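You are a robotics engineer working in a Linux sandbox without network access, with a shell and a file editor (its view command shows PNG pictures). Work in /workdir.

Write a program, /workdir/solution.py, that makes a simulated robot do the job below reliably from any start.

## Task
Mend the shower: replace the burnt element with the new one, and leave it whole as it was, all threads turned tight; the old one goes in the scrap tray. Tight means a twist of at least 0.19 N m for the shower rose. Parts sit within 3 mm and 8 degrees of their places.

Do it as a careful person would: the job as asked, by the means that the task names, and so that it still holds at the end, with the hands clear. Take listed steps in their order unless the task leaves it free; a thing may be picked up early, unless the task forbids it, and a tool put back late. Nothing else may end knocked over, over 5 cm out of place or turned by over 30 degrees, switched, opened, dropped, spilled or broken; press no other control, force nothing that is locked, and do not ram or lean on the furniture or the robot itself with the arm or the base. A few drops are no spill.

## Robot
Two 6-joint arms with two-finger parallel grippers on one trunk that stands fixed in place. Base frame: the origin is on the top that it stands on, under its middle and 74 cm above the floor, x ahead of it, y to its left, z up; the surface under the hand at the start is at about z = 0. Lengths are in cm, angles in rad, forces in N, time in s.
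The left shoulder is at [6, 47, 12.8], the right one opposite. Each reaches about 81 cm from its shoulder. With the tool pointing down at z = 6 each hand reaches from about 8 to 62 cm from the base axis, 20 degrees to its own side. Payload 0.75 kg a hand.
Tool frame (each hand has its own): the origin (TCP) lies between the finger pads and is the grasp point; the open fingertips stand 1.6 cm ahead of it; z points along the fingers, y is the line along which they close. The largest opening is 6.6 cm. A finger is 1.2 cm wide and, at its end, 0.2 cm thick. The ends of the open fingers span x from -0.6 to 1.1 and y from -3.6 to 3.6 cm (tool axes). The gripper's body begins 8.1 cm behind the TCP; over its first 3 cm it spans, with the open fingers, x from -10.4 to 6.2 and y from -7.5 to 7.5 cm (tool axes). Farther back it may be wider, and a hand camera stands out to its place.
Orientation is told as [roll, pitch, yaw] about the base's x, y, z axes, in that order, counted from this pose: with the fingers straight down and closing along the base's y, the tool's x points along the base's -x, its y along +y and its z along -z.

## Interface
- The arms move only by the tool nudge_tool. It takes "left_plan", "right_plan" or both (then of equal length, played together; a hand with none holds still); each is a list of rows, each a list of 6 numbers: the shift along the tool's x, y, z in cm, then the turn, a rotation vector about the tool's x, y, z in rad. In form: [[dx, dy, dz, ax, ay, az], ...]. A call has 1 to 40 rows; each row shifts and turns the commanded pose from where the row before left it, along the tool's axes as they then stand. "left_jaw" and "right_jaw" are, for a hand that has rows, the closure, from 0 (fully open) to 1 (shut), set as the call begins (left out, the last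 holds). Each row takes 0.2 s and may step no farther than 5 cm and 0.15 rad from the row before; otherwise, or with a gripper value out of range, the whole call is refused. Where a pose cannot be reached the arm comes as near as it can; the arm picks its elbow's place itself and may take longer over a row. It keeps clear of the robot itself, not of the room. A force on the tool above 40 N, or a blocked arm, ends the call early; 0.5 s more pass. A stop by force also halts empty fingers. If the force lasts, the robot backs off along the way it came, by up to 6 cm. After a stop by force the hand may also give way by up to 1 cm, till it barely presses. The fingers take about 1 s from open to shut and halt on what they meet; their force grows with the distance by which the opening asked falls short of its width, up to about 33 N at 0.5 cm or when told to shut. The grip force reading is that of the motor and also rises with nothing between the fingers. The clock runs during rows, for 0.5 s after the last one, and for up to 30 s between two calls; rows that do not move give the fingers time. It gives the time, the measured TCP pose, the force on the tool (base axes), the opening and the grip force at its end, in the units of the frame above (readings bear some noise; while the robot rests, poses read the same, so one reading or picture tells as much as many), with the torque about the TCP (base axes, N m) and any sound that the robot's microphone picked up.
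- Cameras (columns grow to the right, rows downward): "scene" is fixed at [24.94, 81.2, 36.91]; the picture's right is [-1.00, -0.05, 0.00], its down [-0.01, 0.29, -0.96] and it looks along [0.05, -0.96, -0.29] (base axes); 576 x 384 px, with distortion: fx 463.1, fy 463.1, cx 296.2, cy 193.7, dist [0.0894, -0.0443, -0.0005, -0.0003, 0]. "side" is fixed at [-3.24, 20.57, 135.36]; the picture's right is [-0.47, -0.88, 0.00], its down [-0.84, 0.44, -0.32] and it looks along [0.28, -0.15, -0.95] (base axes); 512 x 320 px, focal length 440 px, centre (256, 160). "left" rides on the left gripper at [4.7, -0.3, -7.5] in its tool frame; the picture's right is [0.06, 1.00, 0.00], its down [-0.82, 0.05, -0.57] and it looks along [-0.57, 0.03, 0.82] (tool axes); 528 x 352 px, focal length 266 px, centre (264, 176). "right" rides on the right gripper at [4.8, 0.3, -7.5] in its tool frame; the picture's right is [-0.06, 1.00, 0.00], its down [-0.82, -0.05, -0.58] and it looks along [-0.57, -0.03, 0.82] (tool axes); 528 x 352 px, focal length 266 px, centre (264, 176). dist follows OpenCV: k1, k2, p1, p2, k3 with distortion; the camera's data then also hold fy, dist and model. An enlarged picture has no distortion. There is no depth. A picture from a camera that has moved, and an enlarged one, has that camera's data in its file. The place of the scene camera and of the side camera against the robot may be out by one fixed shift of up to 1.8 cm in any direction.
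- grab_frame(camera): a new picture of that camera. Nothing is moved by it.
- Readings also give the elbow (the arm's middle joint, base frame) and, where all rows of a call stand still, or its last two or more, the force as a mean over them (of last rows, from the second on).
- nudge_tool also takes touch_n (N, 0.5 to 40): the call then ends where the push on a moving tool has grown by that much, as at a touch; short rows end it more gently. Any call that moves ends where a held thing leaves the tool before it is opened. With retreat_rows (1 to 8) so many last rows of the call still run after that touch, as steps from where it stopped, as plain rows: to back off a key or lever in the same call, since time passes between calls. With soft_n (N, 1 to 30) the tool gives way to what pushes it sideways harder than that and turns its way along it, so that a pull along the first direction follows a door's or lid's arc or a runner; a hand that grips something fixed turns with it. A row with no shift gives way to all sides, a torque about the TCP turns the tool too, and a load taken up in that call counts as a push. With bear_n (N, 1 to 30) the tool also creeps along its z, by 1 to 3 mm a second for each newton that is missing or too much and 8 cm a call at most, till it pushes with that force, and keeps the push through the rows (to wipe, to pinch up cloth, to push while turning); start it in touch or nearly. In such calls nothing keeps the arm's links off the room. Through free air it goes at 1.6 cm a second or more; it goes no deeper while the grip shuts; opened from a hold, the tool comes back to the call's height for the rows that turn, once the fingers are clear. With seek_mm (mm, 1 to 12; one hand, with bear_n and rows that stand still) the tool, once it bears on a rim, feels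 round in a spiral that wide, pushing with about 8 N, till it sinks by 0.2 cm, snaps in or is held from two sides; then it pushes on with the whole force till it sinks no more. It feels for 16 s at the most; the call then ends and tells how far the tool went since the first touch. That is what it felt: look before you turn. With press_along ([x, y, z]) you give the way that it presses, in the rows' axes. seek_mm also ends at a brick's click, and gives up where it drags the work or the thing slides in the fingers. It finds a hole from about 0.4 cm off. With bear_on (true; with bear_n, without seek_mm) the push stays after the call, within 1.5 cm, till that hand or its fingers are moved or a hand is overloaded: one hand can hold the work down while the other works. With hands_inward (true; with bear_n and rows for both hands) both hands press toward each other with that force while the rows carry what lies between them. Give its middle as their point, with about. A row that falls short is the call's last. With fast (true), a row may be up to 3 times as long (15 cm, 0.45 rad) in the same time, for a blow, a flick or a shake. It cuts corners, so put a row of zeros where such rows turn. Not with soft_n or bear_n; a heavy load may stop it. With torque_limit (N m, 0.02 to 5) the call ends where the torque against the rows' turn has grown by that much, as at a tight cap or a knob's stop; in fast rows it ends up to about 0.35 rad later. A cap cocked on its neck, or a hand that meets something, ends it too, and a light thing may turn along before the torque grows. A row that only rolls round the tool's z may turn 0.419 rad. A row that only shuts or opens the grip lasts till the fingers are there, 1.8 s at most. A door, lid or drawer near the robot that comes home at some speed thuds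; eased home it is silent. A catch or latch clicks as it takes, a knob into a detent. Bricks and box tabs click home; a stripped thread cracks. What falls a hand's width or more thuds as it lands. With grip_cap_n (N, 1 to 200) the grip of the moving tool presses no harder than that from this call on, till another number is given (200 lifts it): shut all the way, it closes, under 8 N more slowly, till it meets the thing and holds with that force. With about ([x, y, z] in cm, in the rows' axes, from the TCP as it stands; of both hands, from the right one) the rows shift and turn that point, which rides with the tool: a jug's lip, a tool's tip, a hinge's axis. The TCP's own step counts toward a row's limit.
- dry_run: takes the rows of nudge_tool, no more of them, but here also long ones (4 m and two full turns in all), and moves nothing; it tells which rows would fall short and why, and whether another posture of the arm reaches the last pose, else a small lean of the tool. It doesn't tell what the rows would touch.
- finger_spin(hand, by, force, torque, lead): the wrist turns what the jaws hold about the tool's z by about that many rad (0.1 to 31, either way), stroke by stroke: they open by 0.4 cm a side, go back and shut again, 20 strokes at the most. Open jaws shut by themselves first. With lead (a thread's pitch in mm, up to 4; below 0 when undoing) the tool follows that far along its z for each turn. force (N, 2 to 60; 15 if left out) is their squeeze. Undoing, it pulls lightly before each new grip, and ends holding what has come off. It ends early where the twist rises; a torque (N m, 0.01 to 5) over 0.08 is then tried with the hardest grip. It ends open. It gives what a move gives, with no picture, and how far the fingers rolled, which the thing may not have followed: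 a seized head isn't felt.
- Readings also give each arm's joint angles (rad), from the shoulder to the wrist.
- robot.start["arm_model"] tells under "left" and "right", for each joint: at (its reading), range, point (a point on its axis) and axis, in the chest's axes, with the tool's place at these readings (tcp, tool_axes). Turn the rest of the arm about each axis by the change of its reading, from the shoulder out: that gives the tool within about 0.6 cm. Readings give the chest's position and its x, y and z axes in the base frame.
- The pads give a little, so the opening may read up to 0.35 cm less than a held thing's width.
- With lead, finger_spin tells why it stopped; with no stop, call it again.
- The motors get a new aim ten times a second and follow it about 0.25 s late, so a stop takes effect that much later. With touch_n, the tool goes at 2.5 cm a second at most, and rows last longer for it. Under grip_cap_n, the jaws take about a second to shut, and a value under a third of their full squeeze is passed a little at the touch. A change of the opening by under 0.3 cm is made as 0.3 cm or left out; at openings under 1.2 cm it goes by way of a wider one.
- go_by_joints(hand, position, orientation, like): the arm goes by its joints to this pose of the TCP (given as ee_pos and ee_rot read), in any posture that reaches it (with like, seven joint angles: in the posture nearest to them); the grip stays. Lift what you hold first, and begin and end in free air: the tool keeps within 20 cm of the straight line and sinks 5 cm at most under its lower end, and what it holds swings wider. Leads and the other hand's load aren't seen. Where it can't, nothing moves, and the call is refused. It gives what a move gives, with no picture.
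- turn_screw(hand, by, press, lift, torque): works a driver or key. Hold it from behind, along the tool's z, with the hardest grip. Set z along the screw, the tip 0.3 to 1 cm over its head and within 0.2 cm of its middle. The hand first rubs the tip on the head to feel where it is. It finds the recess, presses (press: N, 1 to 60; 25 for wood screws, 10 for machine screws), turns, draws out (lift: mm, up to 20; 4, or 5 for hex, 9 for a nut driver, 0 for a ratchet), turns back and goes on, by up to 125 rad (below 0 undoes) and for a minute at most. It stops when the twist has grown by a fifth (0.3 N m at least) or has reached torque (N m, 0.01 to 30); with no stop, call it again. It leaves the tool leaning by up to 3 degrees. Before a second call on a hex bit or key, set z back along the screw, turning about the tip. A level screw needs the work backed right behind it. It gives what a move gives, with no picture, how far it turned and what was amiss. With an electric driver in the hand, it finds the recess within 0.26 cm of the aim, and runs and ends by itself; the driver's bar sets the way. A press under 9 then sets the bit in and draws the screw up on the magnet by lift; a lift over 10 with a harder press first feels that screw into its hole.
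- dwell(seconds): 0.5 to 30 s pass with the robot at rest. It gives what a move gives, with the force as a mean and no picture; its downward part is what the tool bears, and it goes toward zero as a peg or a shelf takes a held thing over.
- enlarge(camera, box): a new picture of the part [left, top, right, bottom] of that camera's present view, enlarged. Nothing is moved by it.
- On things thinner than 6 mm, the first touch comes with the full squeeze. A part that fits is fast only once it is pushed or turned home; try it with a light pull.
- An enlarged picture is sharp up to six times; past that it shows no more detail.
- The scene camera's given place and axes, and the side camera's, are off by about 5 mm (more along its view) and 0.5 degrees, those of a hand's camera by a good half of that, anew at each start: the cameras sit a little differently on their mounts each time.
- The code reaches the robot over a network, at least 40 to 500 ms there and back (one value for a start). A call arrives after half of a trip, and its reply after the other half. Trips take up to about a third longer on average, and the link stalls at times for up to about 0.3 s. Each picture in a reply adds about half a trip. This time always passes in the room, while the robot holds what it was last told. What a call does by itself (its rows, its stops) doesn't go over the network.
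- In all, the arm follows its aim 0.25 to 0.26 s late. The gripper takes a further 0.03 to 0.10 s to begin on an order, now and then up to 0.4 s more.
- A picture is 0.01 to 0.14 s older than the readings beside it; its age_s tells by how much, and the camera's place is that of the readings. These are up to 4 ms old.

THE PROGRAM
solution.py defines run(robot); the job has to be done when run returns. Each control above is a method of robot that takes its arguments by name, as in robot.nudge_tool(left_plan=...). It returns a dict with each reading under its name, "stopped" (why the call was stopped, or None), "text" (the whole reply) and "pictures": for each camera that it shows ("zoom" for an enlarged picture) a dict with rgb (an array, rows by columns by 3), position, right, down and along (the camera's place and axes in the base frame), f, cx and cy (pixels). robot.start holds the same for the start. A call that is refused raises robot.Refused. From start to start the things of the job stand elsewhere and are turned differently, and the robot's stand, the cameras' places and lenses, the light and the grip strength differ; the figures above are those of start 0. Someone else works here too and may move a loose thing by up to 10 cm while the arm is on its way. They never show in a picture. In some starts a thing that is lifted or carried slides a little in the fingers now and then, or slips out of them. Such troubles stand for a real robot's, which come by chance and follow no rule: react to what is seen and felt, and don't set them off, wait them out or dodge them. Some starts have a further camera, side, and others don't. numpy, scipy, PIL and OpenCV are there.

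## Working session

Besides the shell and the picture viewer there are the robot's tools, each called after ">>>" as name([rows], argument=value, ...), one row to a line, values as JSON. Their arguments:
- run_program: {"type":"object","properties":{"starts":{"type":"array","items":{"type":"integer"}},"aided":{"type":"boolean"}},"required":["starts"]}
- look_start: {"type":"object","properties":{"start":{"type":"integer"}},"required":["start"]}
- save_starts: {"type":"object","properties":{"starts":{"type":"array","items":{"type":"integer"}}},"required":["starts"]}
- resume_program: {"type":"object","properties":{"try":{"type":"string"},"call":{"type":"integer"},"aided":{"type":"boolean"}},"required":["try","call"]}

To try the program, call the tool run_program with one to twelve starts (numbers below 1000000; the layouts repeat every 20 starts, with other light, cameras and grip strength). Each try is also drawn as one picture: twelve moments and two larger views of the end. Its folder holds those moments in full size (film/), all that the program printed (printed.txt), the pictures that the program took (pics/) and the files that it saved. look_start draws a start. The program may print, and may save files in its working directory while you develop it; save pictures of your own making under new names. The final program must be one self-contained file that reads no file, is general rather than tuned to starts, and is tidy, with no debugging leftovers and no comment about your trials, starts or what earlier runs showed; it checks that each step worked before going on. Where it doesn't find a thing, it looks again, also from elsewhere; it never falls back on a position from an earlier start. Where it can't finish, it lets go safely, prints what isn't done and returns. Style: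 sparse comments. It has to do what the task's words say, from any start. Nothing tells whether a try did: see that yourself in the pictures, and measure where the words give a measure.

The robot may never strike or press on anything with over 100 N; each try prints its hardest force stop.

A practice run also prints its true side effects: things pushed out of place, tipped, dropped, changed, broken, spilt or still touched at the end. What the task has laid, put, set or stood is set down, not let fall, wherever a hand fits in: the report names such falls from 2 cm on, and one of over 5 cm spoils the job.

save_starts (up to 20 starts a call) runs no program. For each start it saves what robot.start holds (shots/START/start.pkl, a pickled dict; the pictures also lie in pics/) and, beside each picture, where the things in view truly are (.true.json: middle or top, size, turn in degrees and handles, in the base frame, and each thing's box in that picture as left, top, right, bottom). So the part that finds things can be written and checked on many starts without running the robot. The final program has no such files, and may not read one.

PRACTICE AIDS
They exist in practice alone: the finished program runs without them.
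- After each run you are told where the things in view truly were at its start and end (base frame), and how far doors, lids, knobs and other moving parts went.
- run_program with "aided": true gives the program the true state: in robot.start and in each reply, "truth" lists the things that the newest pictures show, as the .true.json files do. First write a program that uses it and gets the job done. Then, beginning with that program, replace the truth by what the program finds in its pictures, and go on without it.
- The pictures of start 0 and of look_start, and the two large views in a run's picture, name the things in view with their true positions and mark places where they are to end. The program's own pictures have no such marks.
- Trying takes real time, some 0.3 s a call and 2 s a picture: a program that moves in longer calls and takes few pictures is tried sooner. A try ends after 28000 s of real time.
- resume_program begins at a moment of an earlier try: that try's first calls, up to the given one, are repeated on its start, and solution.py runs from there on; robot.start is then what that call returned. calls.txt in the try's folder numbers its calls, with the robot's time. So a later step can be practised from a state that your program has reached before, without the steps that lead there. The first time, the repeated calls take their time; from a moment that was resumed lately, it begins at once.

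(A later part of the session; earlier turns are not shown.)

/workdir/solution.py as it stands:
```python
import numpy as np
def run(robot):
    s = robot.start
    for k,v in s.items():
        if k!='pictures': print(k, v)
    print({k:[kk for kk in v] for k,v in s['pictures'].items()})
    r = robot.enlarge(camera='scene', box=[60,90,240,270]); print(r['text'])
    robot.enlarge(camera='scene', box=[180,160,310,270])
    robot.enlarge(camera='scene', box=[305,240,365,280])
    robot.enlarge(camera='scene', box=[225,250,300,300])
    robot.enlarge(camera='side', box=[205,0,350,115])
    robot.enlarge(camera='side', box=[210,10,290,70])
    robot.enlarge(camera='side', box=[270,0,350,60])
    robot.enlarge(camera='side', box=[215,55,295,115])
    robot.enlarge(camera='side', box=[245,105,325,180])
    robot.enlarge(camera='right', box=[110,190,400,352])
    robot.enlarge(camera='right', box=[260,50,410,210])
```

View /workdir/runs/002_start0/pics/001_zoom.png

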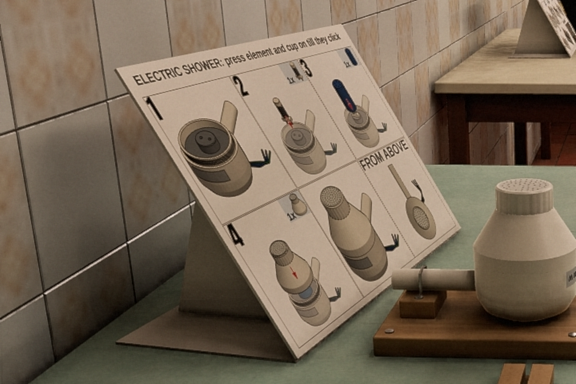

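View /workdir/runs/002_start0/pics/005_zoom.png

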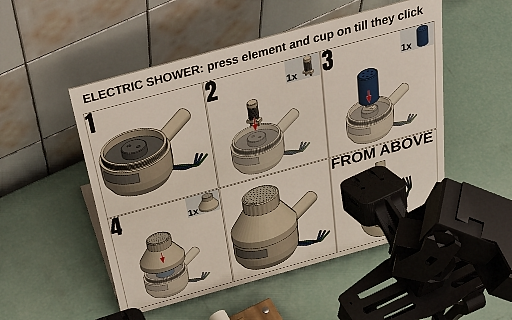

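View /workdir/runs/002_start0/pics/002_zoom.png

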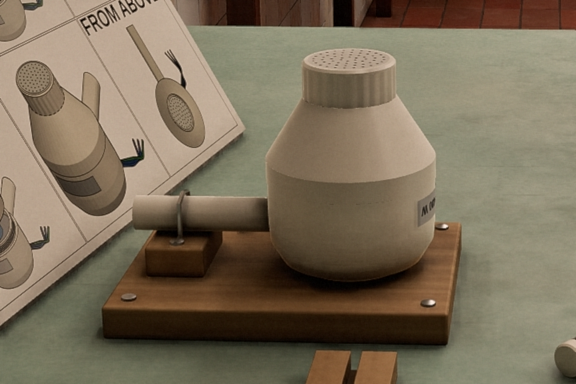

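View /workdir/runs/002_start0/pics/003_zoom.png

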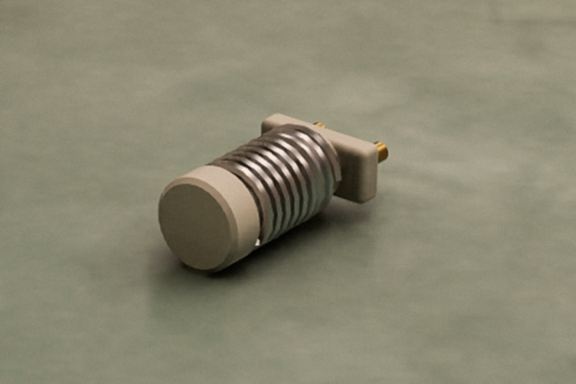

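View /workdir/runs/002_start0/pics/011_zoom.png

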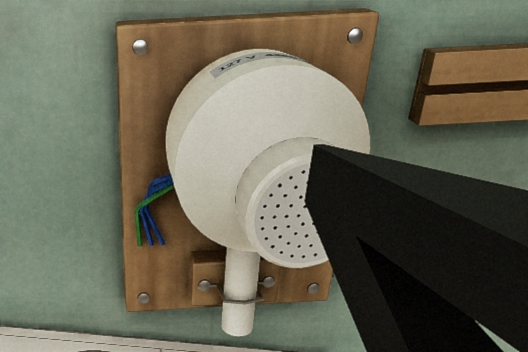

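```bash
cd /workdir; python3 -c "
from PIL import Image
ims=[Image.open(f'runs/002_start0/pics/00{i}_zoom.png') for i in (6,7,8,4)]
W=Image.new('RGB',(1152,768))
for k,im in enumerate(ims): W.paste(im,((k%2)*576,(k//2)*384))
W.save('pics/m1.png')
for cam in ('scene','left','right'):
  W=Image.new('RGB',(5*400,4*267))
  for i in range(20):
    W.paste(Image.open(f'shots/{i}/pics/000_{cam}.png').resize((400,267)),((i%5)*400,(i//5)*267))
  W.save(f'pics/all_{cam}.png')
"
python3 - <<'EOF'
import pickle
for i in range(20):
    s=pickle.load(open(f'/workdir/shots/{i}/start.pkl','rb'))
    p=s['pictures']
    print(i, s['left_ee_pos'], s['right_ee_pos'], list(p), p['scene']['position'], p['scene']['f'], p['scene']['rgb'].shape, p['left']['f'],p['right']['f'], s['chest position'])
EOF
```

```text
0 [27.98, 7.8, 29.71] [29.95, -19.0, 29.82] ['scene', 'right', 'left', 'side'] [24.94 81.2  36.91] 463.1 (384, 576, 3) 265.7 265.7 [-0.01, 0.0, 12.79]
1 [27.75, 8.53, 29.71] [30.54, -18.0, 31.93] ['scene', 'right', 'left', 'side'] [ 21.98 -71.63  35.04] 513.1 (384, 576, 3) 265.7 265.7 [-0.01, -0.01, 12.79]
2 [39.73, 46.96, 29.39] [32.06, -26.98, 29.85] ['scene', 'right', 'left', 'side'] [ 22.87 -89.43  41.28] 495.1 (384, 576, 3) 265.7 265.7 [-0.01, 0.0, 12.79]
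3 [27.15, 10.31, 29.7] [27.84, -8.3, 29.7] ['scene', 'right', 'left', 'side'] [-33.71 -41.19  39.15] 513.1 (384, 576, 3) 265.7 265.7 [0.01, -0.02, 12.8]
4 [39.72, 46.96, 29.33] [29.73, -19.22, 29.84] ['scene', 'right', 'left', 'side'] [12.78 95.75 38.35] 513.1 (384, 576, 3) 265.7 265.7 [-0.01, 0.01, 12.8]
5 [27.99, 7.49, 29.7] [30.33, -18.33, 32.63] ['scene', 'right', 'left', 'side'] [-21.98 -63.82  41.31] 513.1 (384, 576, 3) 265.7 265.7 [-0.0, -0.01, 12.8]
6 [28.44, 5.9, 29.66] [29.05, -20.19, 29.82] ['scene', 'right', 'left', 'side'] [22.41 75.36 40.89] 452.2 (384, 576, 3) 265.7 265.7 [-0.0, 0.02, 12.8]
7 [27.84, 8.19, 29.7] [30.53, -17.97, 29.74] ['scene', 'right', 'left', 'side'] [6.0000e-02 1.0102e+02 5.6770e+01] 513.1 (384, 576, 3) 265.7 265.7 [0.02, 0.01, 12.8]
8 [28.35, 6.31, 29.68] [28.03, -21.73, 32.2] ['scene', 'right', 'left', 'side'] [-16.66  57.57  34.93] 513.1 (384, 576, 3) 265.7 265.7 [-0.0, 0.0, 12.78]
9 [39.69, 46.97, 29.41] [31.95, -27.12, 29.85] ['scene', 'right', 'left', 'side'] [ -95.11 -216.51  126.12] 513.1 (384, 576, 3) 265.7 265.7 [-0.0, 0.01, 12.82]
10 [28.25, 6.7, 29.7] [25.83, -13.13, 29.8] ['scene', 'right', 'left', 'side'] [  6.06 115.25  48.81] 513.1 (384, 576, 3) 265.7 265.7 [-0.0, -0.01, 12.82]
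11 [28.34, 6.51, 29.63] [30.07, -18.81, 29.82] ['scene', 'right', 'left', 'side'] [-16.46  71.26  38.  ] 513.1 (384, 576, 3) 265.7 265.7 [0.01, 0.0, 12.82]
12 [27.44, 9.53, 29.74] [31.03, -17.12, 29.76] ['scene', 'right', 'left', 'side'] [-30.71 -46.95  48.33] 513.1 (384, 576, 3) 265.7 265.7 [-0.01, -0.01, 12.81]
13 [28.04, 7.51, 29.69] [29.8, -19.22, 29.84] ['scene', 'right', 'left', 'side'] [-24.5   60.99  41.11] 513.1 (384, 576, 3) 265.7 265.7 [-0.0, 0.0, 12.8]
14 [26.88, 10.94, 29.73] [26.48, -11.81, 29.77] ['scene', 'right', 'left', 'side'] [-35.07  68.42  51.96] 513.1 (384, 576, 3) 265.7 265.7 [-0.02, 0.01, 12.8]
15 [28.5, 5.69, 29.66] [29.73, -19.29, 29.84] ['scene', 'right', 'left', 'side'] [-47.97  68.28  62.97] 513.1 (384, 576, 3) 265.7 265.7 [-0.01, -0.01, 12.82]
16 [39.72, 46.95, 29.4] [28.69, -20.85, 29.9] ['scene', 'right', 'left', 'side'] [-32.21  65.9   46.99] 513.1 (384, 576, 3) 265.7 265.7 [-0.01, 0.0, 12.82]
17 [27.48, 9.32, 29.74] [30.13, -18.71, 29.85] ['scene', 'right', 'left', 'side'] [10.66 76.02 49.36] 513.1 (384, 576, 3) 265.7 265.7 [0.01, 0.0, 12.8]
18 [30.08, 47.01, 32.57] [30.75, -28.48, 29.89] ['scene', 'right', 'left', 'side'] [ 12.8  -91.54  38.7 ] 513.1 (384, 576, 3) 265.7 265.7 [0.0, 0.01, 12.8]
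19 [30.61, 17.94, 29.77] [26.13, -12.63, 29.72] ['scene', 'right', 'left', 'side'] [  1.37 -99.78  44.57] 513.1 (384, 576, 3) 265.7 265.7 [-0.01, 0.0, 12.81]
```

View /workdir/pics/m1.png

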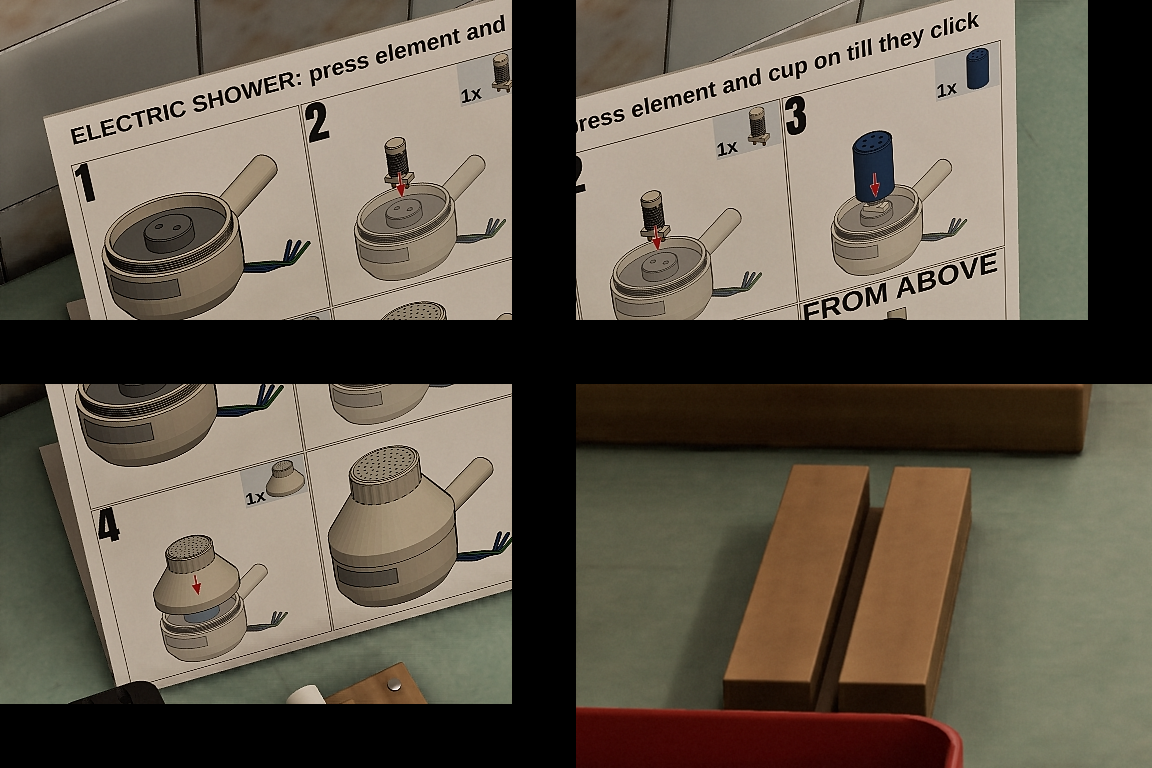

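View /workdir/pics/all_scene.png

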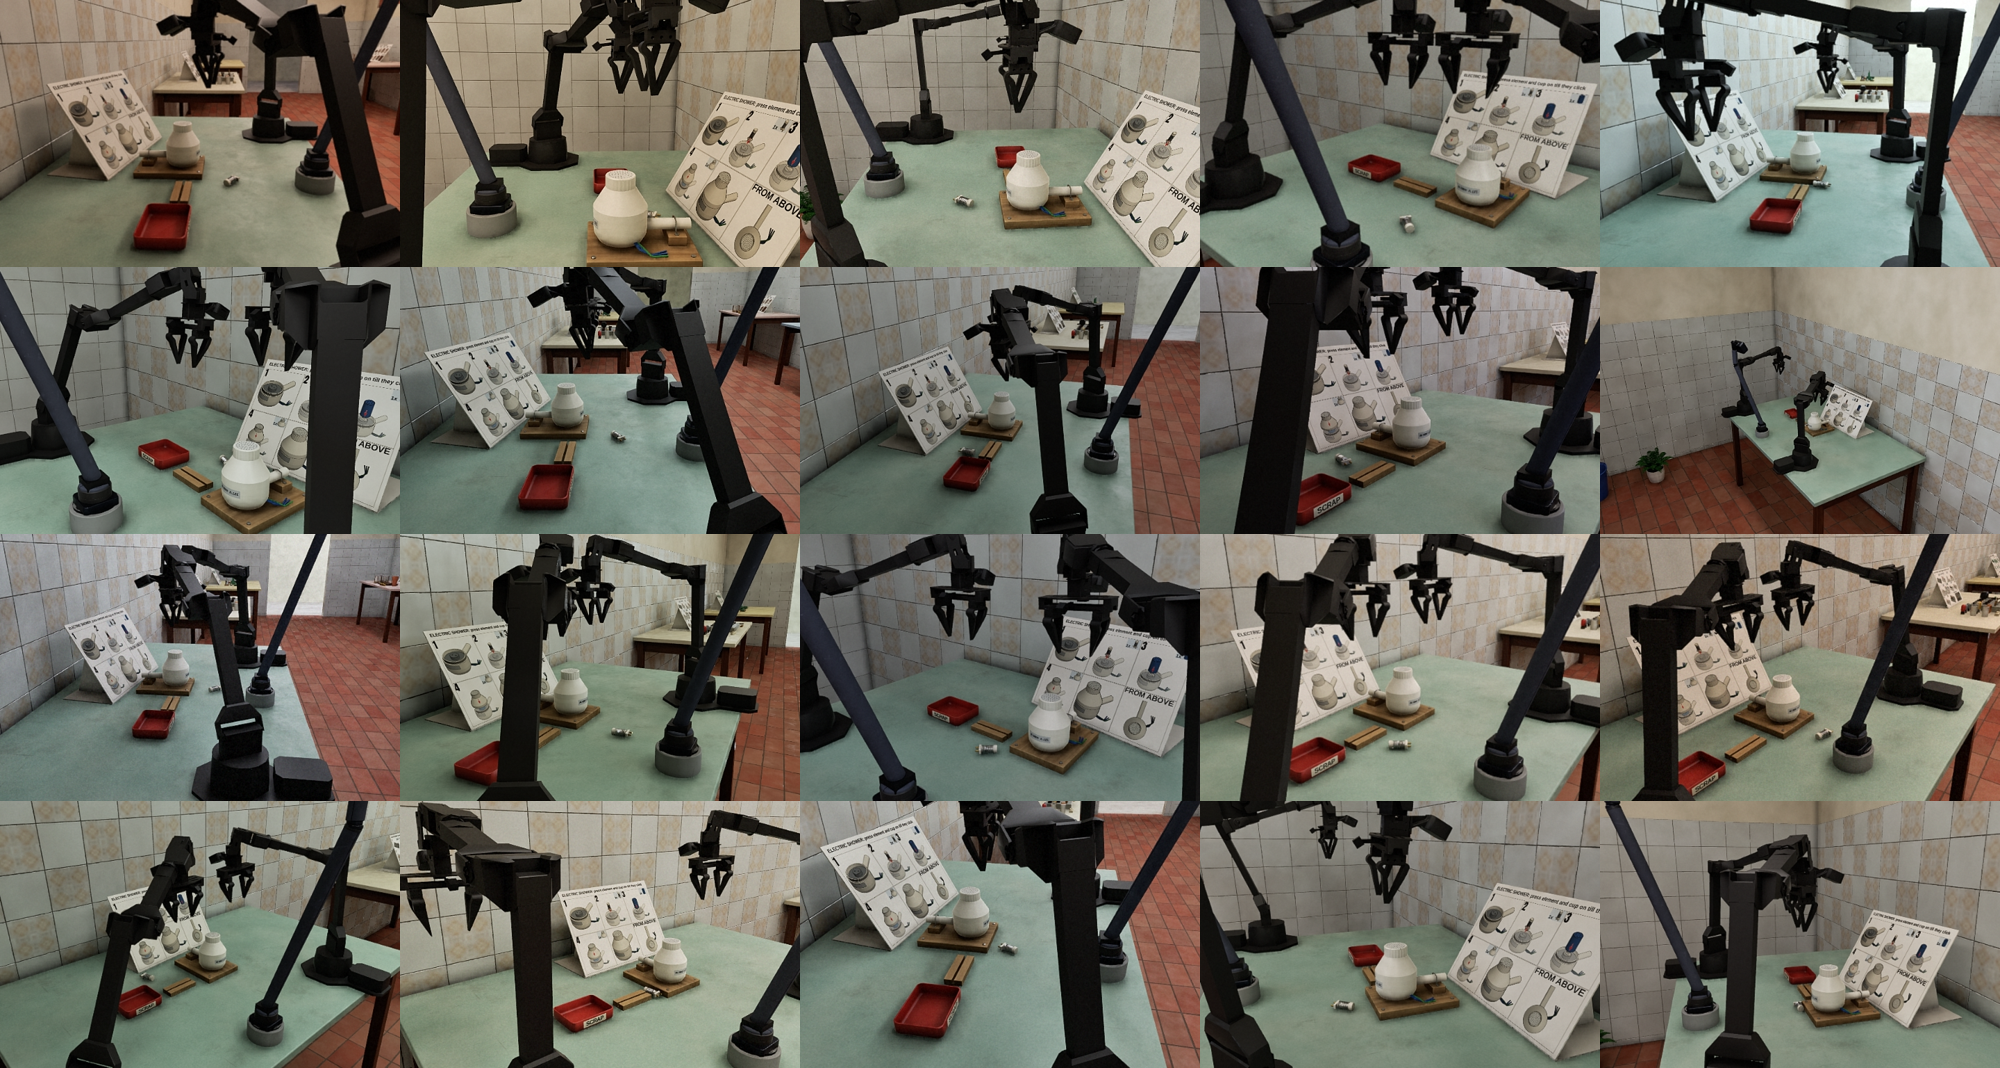

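```bash
cd /workdir; mkdir -p dev; cat > dev/base0.py <<'EOF'
import numpy as np, cv2, pickle, time, os, sys
from scipy.spatial.transform import Rotation as Rot
np.set_printoptions(precision=3, suppress=True, linewidth=200)
R0 = np.diag([-1., 1., -1.])
def R_of(rpy): return Rot.from_euler('xyz', rpy).as_matrix() @ R0
def rpy_of(R): return Rot.from_matrix(R @ R0).as_euler('xyz')
def rv(v): return Rot.from_rotvec(v).as_matrix()
def logR(R): return Rot.from_matrix(R).as_rotvec()
def pose(r, h): return np.array(r[h+'_ee_pos'], float), R_of(r[h+'_ee_rot'])
def rows_between(p0, Ra, p1, Rb, step=3.0, astep=0.12):
    w = logR(Ra.T @ Rb)
    n = max(1, int(np.ceil(max(np.linalg.norm(p1-p0)/step, np.linalg.norm(w)/astep))))
    rows = []; R = Ra
    for i in range(n):
        rows.append([float(x) for x in list(R.T @ (p1-p0)/n) + list(w/n)])
        R = R @ rv(w/n)
    return rows
def show(tag, r, h='right'):
    print(tag, 't=%.1f'%r['time'], r[h+'_ee_pos'], r[h+'_ee_rot'], 'F', r[h+'_contact_force'], 'T', r[h+'_ft_torque'], 'w', r[h+'_grip_width'], r[h+'_gripper_force'], 'STOP:' if r['stopped'] else '', r['stopped'] or '', list(r.get('pictures', {})))
EOF
cat dev/base0.py > solution.py; cat >> solution.py <<'EOF'
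def run(robot):
    print(os.getcwd(), os.path.exists('/workdir/dev/base0.py'), cv2.__version__, os.cpu_count())
    r = robot.start; show('start', r)
    for i in range(3):
        t=time.time()
        r = robot.nudge_tool(right_plan=[[0]*6]); show('zero', r); print(time.time()-t)
    print(r['text']); print([k for k in r])
    for d in ([1,0,0],[1,0,0],[-1,0,0],[-1,0,0],[0,1,0],[0,1,0],[0,-1,0],[0,-1,0],[0,0,1],[0,0,1],[0,0,-1],[0,0,-1],[0,0,.1],[0,0,.1],[0,0,.1],[0,.1,0],[0,.1,0],[0,.1,0],[0,.1,0]):
        r = robot.nudge_tool(right_plan=[d+[0]*3]); show(str(d), r)
    r = robot.dwell(seconds=1); show('dwell', r); print(r['text'])
    r = robot.dry_run(right_plan=[[0,60,0,0,0,0]]); print(r)
    r = robot.dry_run(right_plan=[[0,6,0,0,0,0]]); print(r)
    t=time.time(); r = robot.grab_frame(camera='right'); print(time.time()-t, r['text'], [k for k in r])
    t=time.time(); r = robot.enlarge(camera='right', box=[200,100,300,200]); print(time.time()-t, r['text'], [k for k in r], {k:v for k,v in r['pictures']['zoom'].items() if k!='rgb'}, r['pictures']['zoom']['rgb'].shape)
    r = robot.go_by_joints(hand='right', position=[30,-12,28], orientation=[0,0,0]); show('gbj', r); print(r['text'])
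    r = robot.nudge_tool(right_plan=[[0]*6]); show('zero', r)
EOF
```

```text
(no output)
```

>>> run_program(starts=[0], aided=true)

```text
start 0: the program ran to its end; ended at 23 s after 29 calls; force stops 0; side effects: none; picture: runs/003_start0/film.png
truly, at the start (base frame, cm): new element middle [22.0, -1.0, 1.0], turned 143.0 degrees; shower rose middle [36.5, -10.0, 11.1], turned -90.0 degrees; shower scrap top [36.5, 23.0, 0.4], turned -90.0 degrees; slotted block middle [35.0, 7.0, 0.8], turned -90.0 degrees; scrap tray middle [36.5, 23.0, 1.5], turned -90.0 degrees; shower leaflet middle [62.1, -23.1, 13.3], turned -100.0 degrees
truly, at the end (base frame, cm): new element middle [22.0, -1.0, 1.0], turned 143.0 degrees; shower rose middle [36.5, -10.0, 11.1], turned -90.0 degrees; shower scrap top [36.5, 23.0, 0.4], turned -90.0 degrees; slotted block middle [35.0, 7.0, 0.8], turned -90.0 degrees; scrap tray middle [36.5, 23.0, 1.5], turned -90.0 degrees; shower leaflet middle [62.1, -23.1, 13.3], turned -100.0 degrees
e': [13.0, 10.0, 3.0], 'yaw': -90.0, 'tilt': 0, 'foot_top_z': [0.0, 3.0]}, {'name': 'shower leaflet', 'centre': [62.1, -23.1, 13.3], 'size': [42.0, 19.3, 26.5], 'yaw': -100.0, 'tilt': 0, 'foot_top_z': [0.0, 26.5]}], 'pictures': {}}
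{'stopped': None, 'text': 'every row is in reach', 'every row is in reach': '', 'truth': [{'name': 'new element', 'centre': [22.0, -1.0, 1.0], 'size': [2.6, 1.9, 5.4], 'yaw': 143.0, 'tilt': 90, 'foot_top_z': [0.0, 1.9]}, {'name': 'shower rose', 'centre': [36.5, -10.0, 11.1], 'size': [10.0, 10.0, 7.2], 'yaw': -90.0, 'tilt': 0, 'foot_top_z': [7.5, 14.7]}, {'name': 'shower scrap', 'top': [36.5, 23.0, 0.4], 'size': [12.4, 9.4], 'yaw': -90.0}, {'name': 'slotted block', 'centre': [35.0, 7.0, 0.8], 'size': [11.0, 4.4, 1.5], 'yaw': -90.0, 'tilt': 0, 'foot_top_z': [0.0, 1.5]}, {'name': 'scrap tray', 'centre': [36.5, 23.0, 1.5], 'size': [13.0, 10.0, 3.0], 'yaw': -90.0, 'tilt': 0, 'foot_top_z': [0.0, 3.0]}, {'name': 'shower leaflet', 'centre': [62.1, -23.1, 13.3], 'size': [42.0, 19.3, 26.5], 'yaw': -100.0, 'tilt': 0, 'foot_top_z': [0.0, 26.5]}], 'pictures': {}}
0.3454420566558838 taken ['stopped', 'text', 'taken', 'truth', 'pictures']
0.4944584369659424 3.52 times; it has an f, cx and cy of its own ['stopped', 'text', '3.52 times; it has an f, cx and cy of its own', 'truth', 'pictures'] {'position': array([ 25.23, -18.5 ,  37.2 ]), 'right': array([ 0.056,  0.998, -0.009]), 'down': array([ 0.822, -0.042,  0.569]), 'along': array([ 0.567, -0.039, -0.823]), 'f': 935.3, 'cx': 313.3, 'cy': 267.5, 'age_s': 0.036} (352, 528, 3)
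gbj t=22.5 [29.99, -12.31, 27.45] [-0.014, 0.012, 0.001] F [-10.1, -14.0, -9.2] T [-0.3, 0.27, 0.06] w 6.59 0.1   []
time: 22.5
left_ee_pos: [27.99, 7.83, 29.8]
left_ee_rot: [0.012, 0.005, -0.002]
left_contact_force: [-0.3, 1.5, -1.4]
left_ft_torque: [-0.08, -0.04, 0.01]
left_grip_width: 6.59
left_gripper_force: 0.1
left_joint angles: [1.059, 0.422, 0.0, 0.737, 0.0, 1.997, 1.058]
left_elbow: [14.7, 31.6, 37.71]
right_ee_pos: [29.99, -12.31, 27.45]
right_ee_rot: [-0.014, 0.012, 0.001]
right_contact_force: [-10.1, -14.0, -9.2]
right_ft_torque: [-0.3, 0.27, 0.06]
right_grip_width: 6.59
right_gripper_force: 0.1
right_joint angles: [0.965, 0.258, 0.0, 1.073, 0.003, 1.831, 0.963]
right_elbow: [13.62, -36.01, 40.32]
chest position: [-0.01, 0.0, 12.79]
chest axes: [[1.0, 0.0, 0.0], [0.0, 1.0, 0.0], [0.0, 0.0, 1.0]]
zero t=23.4 [30.0, -12.22, 27.42] [-0.014, 0.012, 0.001] F [-9.0, -14.6, -8.4] T [-0.28, 0.23, 0.01] w 6.59 0.0   []
```

```bash
cd /workdir; d=$(ls -d runs/* | tail -1); cat $d/printed.txt | cut -c1-600; ls $d/pics | head -20
```

```text
/workdir/runs/003_start0 True 4.12.0 2
start t=0.0 [29.95, -19.0, 29.82] [-0.008, 0.007, 0.002] F [-1.1, -0.1, -1.3] T [0.01, -0.06, -0.02] w 6.59 0.0   ['scene', 'right', 'left', 'side']
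zero t=0.8 [29.93, -18.97, 29.82] [-0.007, 0.009, 0.002] F [1.9, 2.6, 1.8] T [-0.2, 0.0, -0.04] w 6.59 0.0   []
0.40102124214172363
zero t=1.7 [29.93, -18.97, 29.81] [-0.007, 0.009, 0.002] F [0.2, 1.9, 2.1] T [-0.15, 0.0, -0.05] w 6.59 0.0   []
0.3725464344024658
zero t=2.5 [29.93, -18.97, 29.81] [-0.007, 0.009, 0.002] F [1.4, 2.8, 2.2] T [-0.17, 0.02, -0.06] w 6.59 0.1   []
0.4700601100921631
time: 2.5
left_ee_pos: [27.98, 7.82, 29.74]
left_ee_rot: [0.012, 0.005, -0.002]
left_contact_force: [-4.6, 7.6, -7.0]
left_mean force: [-4.66, 8.24, -7.63]
left_ft_torque: [-0.35, -0.16, 0.01]
left_grip_width: 6.59
left_gripper_force: 0.1
left_joint angles: [1.059, 0.421, 0.0, 0.742, 0.0, 1.995, 1.058]
left_elbow: [14.6, 31.6, 37.8]
right_ee_pos: [29.93, -18.97, 29.81]
right_ee_rot: [-0.007, 0.009, 0.002]
right_contact_force: [1.4, 2.8, 2.2]
right_mean force: [0.46, 2.09, 2.3]
right_ft_torque: [-0.17, 0.02, -0.06]
right_grip_width: 6.59
right_gripper_force: 0.1
right_joint angles: [0.862, 0.07, 0.0, 1.25, 0.003, 1.834, 0.86]
right_elbow: [11.2, -40.9, 42.28]
right joints allow a turn about the tool's z of: [2.094, -3.84]
chest position: [-0.01, 0.0, 12.79]
chest axes: [[1.0, 0.0, 0.0], [0.0, 1.0, 0.0], [0.0, 0.0, 1.0]]
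['stopped', 'text', 'time', 'left_ee_pos', 'left_ee_rot', 'left_contact_force', 'left_mean force', 'left_ft_torque', 'left_grip_width', 'left_gripper_force', 'left_joint angles', 'left_elbow', 'right_ee_pos', 'right_ee_rot', 'right_contact_force', 'right_mean force', 'right_ft_torque', 'right_grip_width', 'right_gripper_force', 'right_joint angles', 'right_elbow', "right joints allow a turn about the tool's z of", 'chest position', 'chest axes', 'truth', 'pictures']
[1, 0, 0] t=3.4 [29.35, -18.83, 29.34] [-0.019, 0.019, 0.0] F [11.9, 12.7, 9.8] T [-0.29, 0.16, 0.01] w 6.59 0.1   []
[1, 0, 0] t=4.3 [28.41, -18.84, 29.21] [-0.019, 0.019, 0.002] F [10.9, 13.7, 9.4] T [-0.36, 0.17, 0.01] w 6.59 0.1   []
[-1, 0, 0] t=5.2 [28.75, -19.03, 29.46] [-0.012, 0.014, 0.001] F [-7.4, -6.8, -9.1] T [-0.18, 0.05, -0.08] w 6.59 0.1   []
[-1, 0, 0] t=6.0 [29.75, -19.04, 29.93] [-0.002, 0.005, 0.002] F [-9.9, -10.4, -12.0] T [0.33, -0.18, -0.02] w 6.59 0.0   []
[0, 1, 0] t=6.9 [29.79, -18.21, 29.99] [-0.002, 0.005, 0.002] F [-8.9, -12.0, -11.9] T [0.33, -0.15, 0.03] w 6.59 0.1   []
[0, 1, 0] t=7.7 [29.9, -17.19, 30.0] [-0.002, 0.005, 0.002] F [-9.2, -11.7, -11.8] T [0.33, -0.23, 0.03] w 6.59 0.1   []
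[0, -1, 0] t=8.6 [30.11, -17.62, 29.34] [-0.017, 0.018, 0.0] F [9.6, 12.4, 10.6] T [-0.28, 0.31, -0.04] w 6.59 0.1   []
[0, -1, 0] t=9.5 [30.08, -18.66, 29.2] [-0.019, 0.019, 0.0] F [10.7, 13.2, 10.1] T [-0.22, 0.28, -0.02] w 6.59 0.1   []
[0, 0, 1] t=10.3 [30.06, -18.71, 28.31] [-0.021, 0.021, 0.0] F [10.3, 12.0, 11.1] T [-0.28, 0.3, -0.03] w 6.59 0.1   []
[0, 0, 1] t=11.2 [30.08, -18.75, 27.3] [-0.021, 0.021, 0.0] F [11.2, 13.3, 8.7] T [-0.27, 0.3, 0.0] w 6.59 0.1   []
[0, 0, -1] t=12.1 [30.01, -18.83, 28.01] [-0.019, 0.019, 0.0] F [-2.3, -2.6, -9.1] T [0.32, -0.15, -0.01] w 6.59 0.1   []
[0, 0, -1] t=12.9 [29.94, -18.97, 29.42] [-0.014, 0.014, 0.0] F [-5.4, -6.6, -9.9] T [0.28, -0.17, 0.03] w 6.59 0.0   []
[0, 0, 0.1] t=13.8 [29.97, -18.97, 29.49] [-0.012, 0.014, 0.0] F [-2.6, -1.1, -4.2] T [0.1, 0.01, -0.01] w 6.59 0.0   []
[0, 0, 0.1] t=14.7 [29.97, -18.97, 29.49] [-0.012, 0.014, 0.0] F [4.7, 7.3, 5.8] T [-0.22, 0.24, 0.01] w 6.59 0.0   []
[0, 0, 0.1] t=15.5 [30.0, -18.94, 29.44] [-0.01, 0.012, 0.0] F [7.8, 9.0, 9.0] T [-0.27, 0.26, -0.01] w 6.59 0.1   []
[0, 0.1, 0] t=16.4 [30.02, -18.96, 29.43] [-0.01, 0.012, 0.0] F [2.2, 1.1, 1.8] T [-0.27, 0.28, 0.06] w 6.59 0.1   []
[0, 0.1, 0] t=17.3 [29.98, -18.92, 29.44] [-0.01, 0.012, 0.002] F [-2.2, -3.3, -3.6] T [-0.12, 0.2, 0.06] w 6.59 0.0   []
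[0, 0.1, 0] t=18.1 [29.98, -18.91, 29.45] [-0.01, 0.012, 0.002] F [-2.1, -1.9, -2.1] T [-0.12, 0.19, 0.02] w 6.59 0.0   []
[0, 0.1, 0] t=19.0 [29.89, -18.81, 29.55] [-0.008, 0.01, 0.002] F [-7.1, -10.0, -9.7] T [0.04, 0.06, 0.05] w 6.59 0.1   []
dwell t=20.7 [29.9, -18.78, 29.59] [-0.007, 0.009, 0.002] F [-6.5, -9.9, -8.8] T [0.03, 0.01, 0.05] w 6.59 0.0   []
time: 20.7
left_ee_pos: [27.99, 7.83, 29.8]
left_ee_rot: [0.012, 0.005, -0.002]
left_contact_force: [-1.4, 2.1, -1.5]
left_mean force: [-1.31, 2.26, -1.61]
left_ft_torque: [-0.11, -0.08, 0.02]
left_grip_width: 6.59
left_gripper_force: 0.0
left_joint angles: [1.059, 0.421, 0.0, 0.737, 0.0, 1.997, 1.058]
left_elbow: [14.7, 31.6, 37.71]
right_ee_pos: [29.9, -18.78, 29.59]
right_ee_rot: [-0.007, 0.009, 0.002]
right_contact_force: [-6.5, -9.9, -8.8]
right_mean force: [-7.09, -9.91, -9.38]
right_ft_torque: [0.03, 0.01, 0.05]
right_grip_width: 6.59
right_gripper_force: 0.0
right_joint angles: [0.867, 0.073, 0.0, 1.253, 0.003, 1.827, 0.866]
right_elbow: [11.3, -40.8, 42.29]
chest position: [-0.01, 0.0, 12.79]
chest axes: [[1.0, 0.0, 0.0], [0.0, 1.0, 0.0], [0.0, 0.0, 1.0]]
{'stopped': None, 'text': 'right hand would fall short: row 1 (row 1: joint 5 at its end (1 is at the shoulder); short by 46.6 cm and 0.0 rad; no clear posture reaches the last pose from here)', 'right hand would fall short': 'row 1 (row 1: joint 5 at its end (1 is at the shoulder); short by 46.6 cm and 0.0 rad; no clear posture reaches the last pose from here)', 'truth': [{'name': 'new element', 'centre': [22.0, -1.0, 1.0], 'size': [2.6, 1.9, 5.4], 'yaw': 143.0, 'tilt': 90, 'foot_top_z': [0.0, 1.9]}, {'name': 'shower rose', 'centre': [36.5, -10.0, 11.1], 'size': [10.0, 10.0, 7.2], 'yaw': -90.
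{'stopped': None, 'text': 'every row is in reach', 'every row is in reach': '', 'truth': [{'name': 'new element', 'centre': [22.0, -1.0, 1.0], 'size': [2.6, 1.9, 5.4], 'yaw': 143.0, 'tilt': 90, 'foot_top_z': [0.0, 1.9]}, {'name': 'shower rose', 'centre': [36.5, -10.0, 11.1], 'size': [10.0, 10.0, 7.2], 'yaw': -90.0, 'tilt': 0, 'foot_top_z': [7.5, 14.7]}, {'name': 'shower scrap', 'top': [36.5, 23.0, 0.4], 'size': [12.4, 9.4], 'yaw': -90.0}, {'name': 'slotted block', 'centre': [35.0, 7.0, 0.8], 'size': [11.0, 4.4, 1.5], 'yaw': -90.0, 'tilt': 0, 'foot_top_z': [0.0, 1.5]}, {'name': 'scrap tray', 'c
0.3454420566558838 taken ['stopped', 'text', 'taken', 'truth', 'pictures']
0.4944584369659424 3.52 times; it has an f, cx and cy of its own ['stopped', 'text', '3.52 times; it has an f, cx and cy of its own', 'truth', 'pictures'] {'position': array([ 25.23, -18.5 ,  37.2 ]), 'right': array([ 0.056,  0.998, -0.009]), 'down': array([ 0.822, -0.042,  0.569]), 'along': array([ 0.567, -0.039, -0.823]), 'f': 935.3, 'cx': 313.3, 'cy': 267.5, 'age_s': 0.036} (352, 528, 3)
gbj t=22.5 [29.99, -12.31, 27.45] [-0.014, 0.012, 0.001] F [-10.1, -14.0, -9.2] T [-0.3, 0.27, 0.06] w 6.59 0.1   []
time: 22.5
left_ee_pos: [27.99, 7.83, 29.8]
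left_ee_rot: [0.012, 0.005, -0.002]
left_contact_force: [-0.3, 1.5, -1.4]
left_ft_torque: [-0.08, -0.04, 0.01]
left_grip_width: 6.59
left_gripper_force: 0.1
left_joint angles: [1.059, 0.422, 0.0, 0.737, 0.0, 1.997, 1.058]
left_elbow: [14.7, 31.6, 37.71]
right_ee_pos: [29.99, -12.31, 27.45]
right_ee_rot: [-0.014, 0.012, 0.001]
right_contact_force: [-10.1, -14.0, -9.2]
right_ft_torque: [-0.3, 0.27, 0.06]
right_grip_width: 6.59
right_gripper_force: 0.1
right_joint angles: [0.965, 0.258, 0.0, 1.073, 0.003, 1.831, 0.963]
right_elbow: [13.62, -36.01, 40.32]
chest position: [-0.01, 0.0, 12.79]
chest axes: [[1.0, 0.0, 0.0], [0.0, 1.0, 0.0], [0.0, 0.0, 1.0]]
zero t=23.4 [30.0, -12.22, 27.42] [-0.014, 0.012, 0.001] F [-9.0, -14.6, -8.4] T [-0.28, 0.23, 0.01] w 6.59 0.0   []
000_left.json
000_left.png
000_right.json
000_right.png
000_scene.json
000_scene.png
000_side.json
000_side.png
030_right.json
030_right.png
031_zoom.json
031_zoom.png
```

```bash
cd /workdir; cat >> dev/base0.py <<'EOF'

class Rig:
    def __init__(s, robot):
        s.robot = robot; s.r = robot.start; s.log = []; s.shots = []
        s.cmd = {h: pose(s.r, h) for h in ('left', 'right')} if 'left_ee_pos' in s.r else None
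        if s.cmd is None:
            s.r = robot.dwell(seconds=0.5); s.cmd = {h: pose(s.r, h) for h in ('left', 'right')}
    def rec(s, tag, r, h='right', quiet=False):
        s.r = r; s.log.append((tag, {k: v for k, v in r.items() if k != 'pictures'}, dict(s.cmd)))
        if not quiet: show(tag, r, h)
        return r
    def go(s, h, p, R=None, step=3.0, hold=0, quiet=False, **kw):
        p0, Ra = s.cmd[h]; p = np.array(p, float)
        if R is None: R = Ra
        elif np.shape(R) == (3,): R = R_of(R)
        rows = rows_between(p0, Ra, p, R, step) + [[0]*6]*hold
        if 'jaw' in kw: kw[h+'_jaw'] = kw.pop('jaw')
        s.cmd[h] = (p, R)
        for i in range(0, len(rows), 40):
            r = s.robot.nudge_tool(**{h+'_plan': rows[i:i+40]}, **kw)
            if r['stopped']: break
        s.rec('go %s' % np.round(p, 2), r, h, quiet)
        if r['stopped']: s.cmd[h] = pose(r, h)
        return r
    def jaw(s, h, v, **kw):
        r = s.robot.nudge_tool(**{h+'_plan': [[0]*6]*2, h+'_jaw': v}, **kw); return s.rec('jaw %.2f' % v, r, h)
    def joints(s, h, p, rpy, **kw):
        r = s.robot.go_by_joints(hand=h, position=list(map(float,p)), orientation=list(map(float,rpy)), **kw); s.cmd[h] = (np.array(p, float), R_of(rpy)); return s.rec('gbj', r, h)
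    def pic(s, cam, box=None, tag=''):
        r = s.robot.enlarge(camera=cam, box=[int(b) for b in box]) if box is not None else s.robot.grab_frame(camera=cam)
        p = list(r['pictures'].values())[0]
        s.shots.append(dict(cam=cam, box=box, tag=tag, pic=p, r=s.log[-1][1] if s.log else None, truth=r.get('truth')))
        return p
    def truth(s, name):
        r = s.robot.grab_frame(camera='side')
        for t in r['truth']:
            if t['name'] == name: return t
    def save(s):
        pickle.dump(dict(log=s.log, shots=s.shots, start={k: v for k, v in s.robot.start.items() if k != 'pictures'}), open('log.pkl', 'wb'))
def look_R(p_cam_target, az, tilt):
    pass
EOF
cat dev/base0.py > solution.py; cat >> solution.py <<'EOF'
def run(robot):
    g = Rig(robot)
    try:
        g.go('left', [28, 30, 30])
        S = np.array([36.5, -10, 0])
        for d, rpy in [((0,0,30),(0,0,0)), ((0,0,24),(0,0,0)), ((0,0,19),(0,0,0)), ((0,0,22),(0,0,0.8)), ((0,0,22),(0,0,1.6)), ((0,0,22),(0,0,-0.8)), ((0,0,22),(0,0,-1.6)),
                       ((-8,0,24),(0,0,0)), ((-6,0,30),(0,0.5,0)), ((-12,0,18),(0,-0.4,0)), ((-10,0,14),(0,-0.9,0)), ((-12,-5,14),(0,-0.9,0.4)), ((0,-10,20),(0,-0.3,1.2)), ((0,0,26),(0,0,0))]:
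            g.go('right', S+d, rpy, hold=1); g.pic('right')
        g.jaw('right', 0.5); g.pic('right')
        g.jaw('right', 1.0); g.pic('right')
        g.jaw('right', 0.0)
    finally:
        g.save()
EOF
cat > dev/mont.py <<'EOF'
import sys, glob
from PIL import Image, ImageDraw
def mont(files, out, cols=3, w=528):
    ims=[Image.open(f).convert('RGB') for f in files]
    h=int(w*ims[0].size[1]/ims[0].size[0]); rows=(len(ims)+cols-1)//cols
    W=Image.new('RGB',(cols*w,rows*h))
    for k,(im,f) in enumerate(zip(ims,files)):
        im=im.resize((w,h)); ImageDraw.Draw(im).text((3,3),f.split('/')[-1][:-4],fill=(255,255,0)); W.paste(im,((k%cols)*w,(k//cols)*h))
    W.save(out)
if __name__=='__main__':
    mont(sys.argv[4:], sys.argv[1], int(sys.argv[2]), int(sys.argv[3]))
EOF
```

```text
(no output)
```

>>> run_program(starts=[0], aided=true)

```text
start 0: the program ran to its end; ended at 44 s after 34 calls; force stops 0; side effects: none; picture: runs/004_start0/film.png
truly, at the start (base frame, cm): new element middle [22.0, -1.0, 1.0], turned 143.0 degrees; shower rose middle [36.5, -10.0, 11.1], turned -90.0 degrees; shower scrap top [36.5, 23.0, 0.4], turned -90.0 degrees; slotted block middle [35.0, 7.0, 0.8], turned -90.0 degrees; scrap tray middle [36.5, 23.0, 1.5], turned -90.0 degrees; shower leaflet middle [62.1, -23.1, 13.3], turned -100.0 degrees
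truly, at the end (base frame, cm): new element middle [22.0, -1.0, 1.0], turned 143.0 degrees; shower rose middle [36.5, -10.0, 11.1], turned -90.0 degrees; shower scrap top [36.5, 23.0, 0.4], turned -90.0 degrees; slotted block middle [35.0, 7.0, 0.8], turned -90.0 degrees; scrap tray middle [36.5, 23.0, 1.5], turned -90.0 degrees; shower leaflet middle [62.1, -23.1, 13.3], turned -100.0 degrees
go [28. 30. 30.] t=2.2 [28.2, 29.65, 29.68] [0.014, 0.015, 0.0] F [10.2, -9.2, 9.2] T [0.29, 0.21, 0.07] w 6.59 0.1   []
go [ 36.5 -10.   30. ] t=3.9 [36.49, -10.26, 30.43] [0.009, -0.01, 0.003] F [-1.7, -3.4, 0.1] T [-0.05, 0.11, 0.09] w 6.59 0.1   []
go [ 36.5 -10.   24. ] t=5.5 [36.6, -9.94, 22.38] [-0.035, 0.026, 0.002] F [2.9, 2.4, -4.0] T [-0.24, 0.31, 0.07] w 6.59 0.1   []
go [ 36.5 -10.   19. ] t=7.0 [36.7, -9.75, 17.89] [-0.021, 0.014, 0.001] F [15.4, 19.7, 6.5] T [-0.22, 0.29, 0.05] w 6.59 0.1   []
go [ 36.5 -10.   22. ] t=9.5 [36.55, -9.85, 20.99] [-0.002, 0.021, 0.794] F [-5.3, -6.7, -8.9] T [0.25, -0.34, -0.05] w 6.59 0.0   []
go [ 36.5 -10.   22. ] t=12.0 [36.64, -9.9, 21.19] [0.009, 0.016, 1.592] F [-6.3, -8.4, -9.1] T [0.35, -0.17, 0.03] w 6.59 0.1   []
go [ 36.5 -10.   22. ] t=17.3 [36.6, -9.9, 21.23] [-0.017, -0.004, -0.798] F [7.1, 8.4, 3.5] T [-0.17, 0.2, 0.05] w 6.59 0.1   []
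go [ 36.5 -10.   22. ] t=19.8 [36.6, -9.85, 21.26] [-0.007, -0.014, -1.595] F [11.8, 14.5, 8.8] T [-0.23, 0.32, 0.09] w 6.59 0.0   []
go [ 28.5 -10.   24. ] t=23.7 [28.87, -9.74, 23.11] [-0.023, 0.007, -0.007] F [9.7, 17.8, 5.9] T [0.11, -0.24, 0.02] w 6.59 0.1   []
go [ 30.5 -10.   30. ] t=25.5 [29.81, -10.0, 28.63] [0.004, 0.367, 0.0] F [-17.8, -19.8, -15.1] T [0.22, -0.28, -0.15] w 6.59 0.0   []
go [ 24.5 -10.   18. ] t=28.2 [25.54, -9.96, 15.04] [-0.026, -0.523, 0.011] F [4.0, 15.6, 1.6] T [-0.33, 0.13, -0.21] w 6.59 0.1   []
go [ 26.5 -10.   14. ] t=30.3 [28.22, -9.89, 12.37] [0.04, -1.028, -0.035] F [2.1, 2.5, 4.9] T [0.16, 0.32, 0.2] w 6.59 0.1   []
go [ 24.5 -15.   14. ] t=32.2 [26.12, -14.83, 11.24] [-0.107, -1.014, 0.476] F [-0.2, 13.7, -4.6] T [-0.06, -0.13, -0.34] w 6.59 0.1   []
go [ 36.5 -20.   20. ] t=35.1 [36.79, -20.23, 19.27] [-0.124, -0.349, 1.238] F [-10.8, -7.1, -6.2] T [0.08, -0.3, -0.07] w 6.59 0.1   []
go [ 36.5 -10.   26. ] t=38.5 [36.41, -10.33, 25.37] [0.004, -0.129, -0.002] F [-11.7, -17.4, -11.2] T [0.23, -0.32, 0.05] w 6.59 0.0   []
jaw 0.50 t=40.1 [36.35, -10.25, 25.34] [0.002, -0.127, -0.002] F [-11.8, -16.9, -11.1] T [0.32, -0.16, 0.09] w 3.3 0.2   []
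jaw 1.00 t=41.9 [36.36, -10.22, 25.3] [0.0, -0.127, -0.002] F [-11.2, -16.6, -9.9] T [0.34, -0.2, 0.07] w 0.0 25.4   []
jaw 0.00 t=44.0 [36.37, -10.17, 25.26] [0.002, -0.127, -0.002] F [-8.8, -12.3, -8.3] T [0.33, -0.2, 0.09] w 6.59 0.1   []
```

```bash
cd /workdir; d=$(ls -d runs/* | tail -1); cat $d/printed.txt | cut -c1-200; python3 dev/mont.py pics/m.png 4 480 $(ls $d/pics/*right.png | tail -16)
```

```text
go [28. 30. 30.] t=2.2 [28.2, 29.65, 29.68] [0.014, 0.015, 0.0] F [10.2, -9.2, 9.2] T [0.29, 0.21, 0.07] w 6.59 0.1   []
go [ 36.5 -10.   30. ] t=3.9 [36.49, -10.26, 30.43] [0.009, -0.01, 0.003] F [-1.7, -3.4, 0.1] T [-0.05, 0.11, 0.09] w 6.59 0.1   []
go [ 36.5 -10.   24. ] t=5.5 [36.6, -9.94, 22.38] [-0.035, 0.026, 0.002] F [2.9, 2.4, -4.0] T [-0.24, 0.31, 0.07] w 6.59 0.1   []
go [ 36.5 -10.   19. ] t=7.0 [36.7, -9.75, 17.89] [-0.021, 0.014, 0.001] F [15.4, 19.7, 6.5] T [-0.22, 0.29, 0.05] w 6.59 0.1   []
go [ 36.5 -10.   22. ] t=9.5 [36.55, -9.85, 20.99] [-0.002, 0.021, 0.794] F [-5.3, -6.7, -8.9] T [0.25, -0.34, -0.05] w 6.59 0.0   []
go [ 36.5 -10.   22. ] t=12.0 [36.64, -9.9, 21.19] [0.009, 0.016, 1.592] F [-6.3, -8.4, -9.1] T [0.35, -0.17, 0.03] w 6.59 0.1   []
go [ 36.5 -10.   22. ] t=17.3 [36.6, -9.9, 21.23] [-0.017, -0.004, -0.798] F [7.1, 8.4, 3.5] T [-0.17, 0.2, 0.05] w 6.59 0.1   []
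go [ 36.5 -10.   22. ] t=19.8 [36.6, -9.85, 21.26] [-0.007, -0.014, -1.595] F [11.8, 14.5, 8.8] T [-0.23, 0.32, 0.09] w 6.59 0.0   []
go [ 28.5 -10.   24. ] t=23.7 [28.87, -9.74, 23.11] [-0.023, 0.007, -0.007] F [9.7, 17.8, 5.9] T [0.11, -0.24, 0.02] w 6.59 0.1   []
go [ 30.5 -10.   30. ] t=25.5 [29.81, -10.0, 28.63] [0.004, 0.367, 0.0] F [-17.8, -19.8, -15.1] T [0.22, -0.28, -0.15] w 6.59 0.0   []
go [ 24.5 -10.   18. ] t=28.2 [25.54, -9.96, 15.04] [-0.026, -0.523, 0.011] F [4.0, 15.6, 1.6] T [-0.33, 0.13, -0.21] w 6.59 0.1   []
go [ 26.5 -10.   14. ] t=30.3 [28.22, -9.89, 12.37] [0.04, -1.028, -0.035] F [2.1, 2.5, 4.9] T [0.16, 0.32, 0.2] w 6.59 0.1   []
go [ 24.5 -15.   14. ] t=32.2 [26.12, -14.83, 11.24] [-0.107, -1.014, 0.476] F [-0.2, 13.7, -4.6] T [-0.06, -0.13, -0.34] w 6.59 0.1   []
go [ 36.5 -20.   20. ] t=35.1 [36.79, -20.23, 19.27] [-0.124, -0.349, 1.238] F [-10.8, -7.1, -6.2] T [0.08, -0.3, -0.07] w 6.59 0.1   []
go [ 36.5 -10.   26. ] t=38.5 [36.41, -10.33, 25.37] [0.004, -0.129, -0.002] F [-11.7, -17.4, -11.2] T [0.23, -0.32, 0.05] w 6.59 0.0   []
jaw 0.50 t=40.1 [36.35, -10.25, 25.34] [0.002, -0.127, -0.002] F [-11.8, -16.9, -11.1] T [0.32, -0.16, 0.09] w 3.3 0.2   []
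jaw 1.00 t=41.9 [36.36, -10.22, 25.3] [0.0, -0.127, -0.002] F [-11.2, -16.6, -9.9] T [0.34, -0.2, 0.07] w 0.0 25.4   []
jaw 0.00 t=44.0 [36.37, -10.17, 25.26] [0.002, -0.127, -0.002] F [-8.8, -12.3, -8.3] T [0.33, -0.2, 0.09] w 6.59 0.1   []
```

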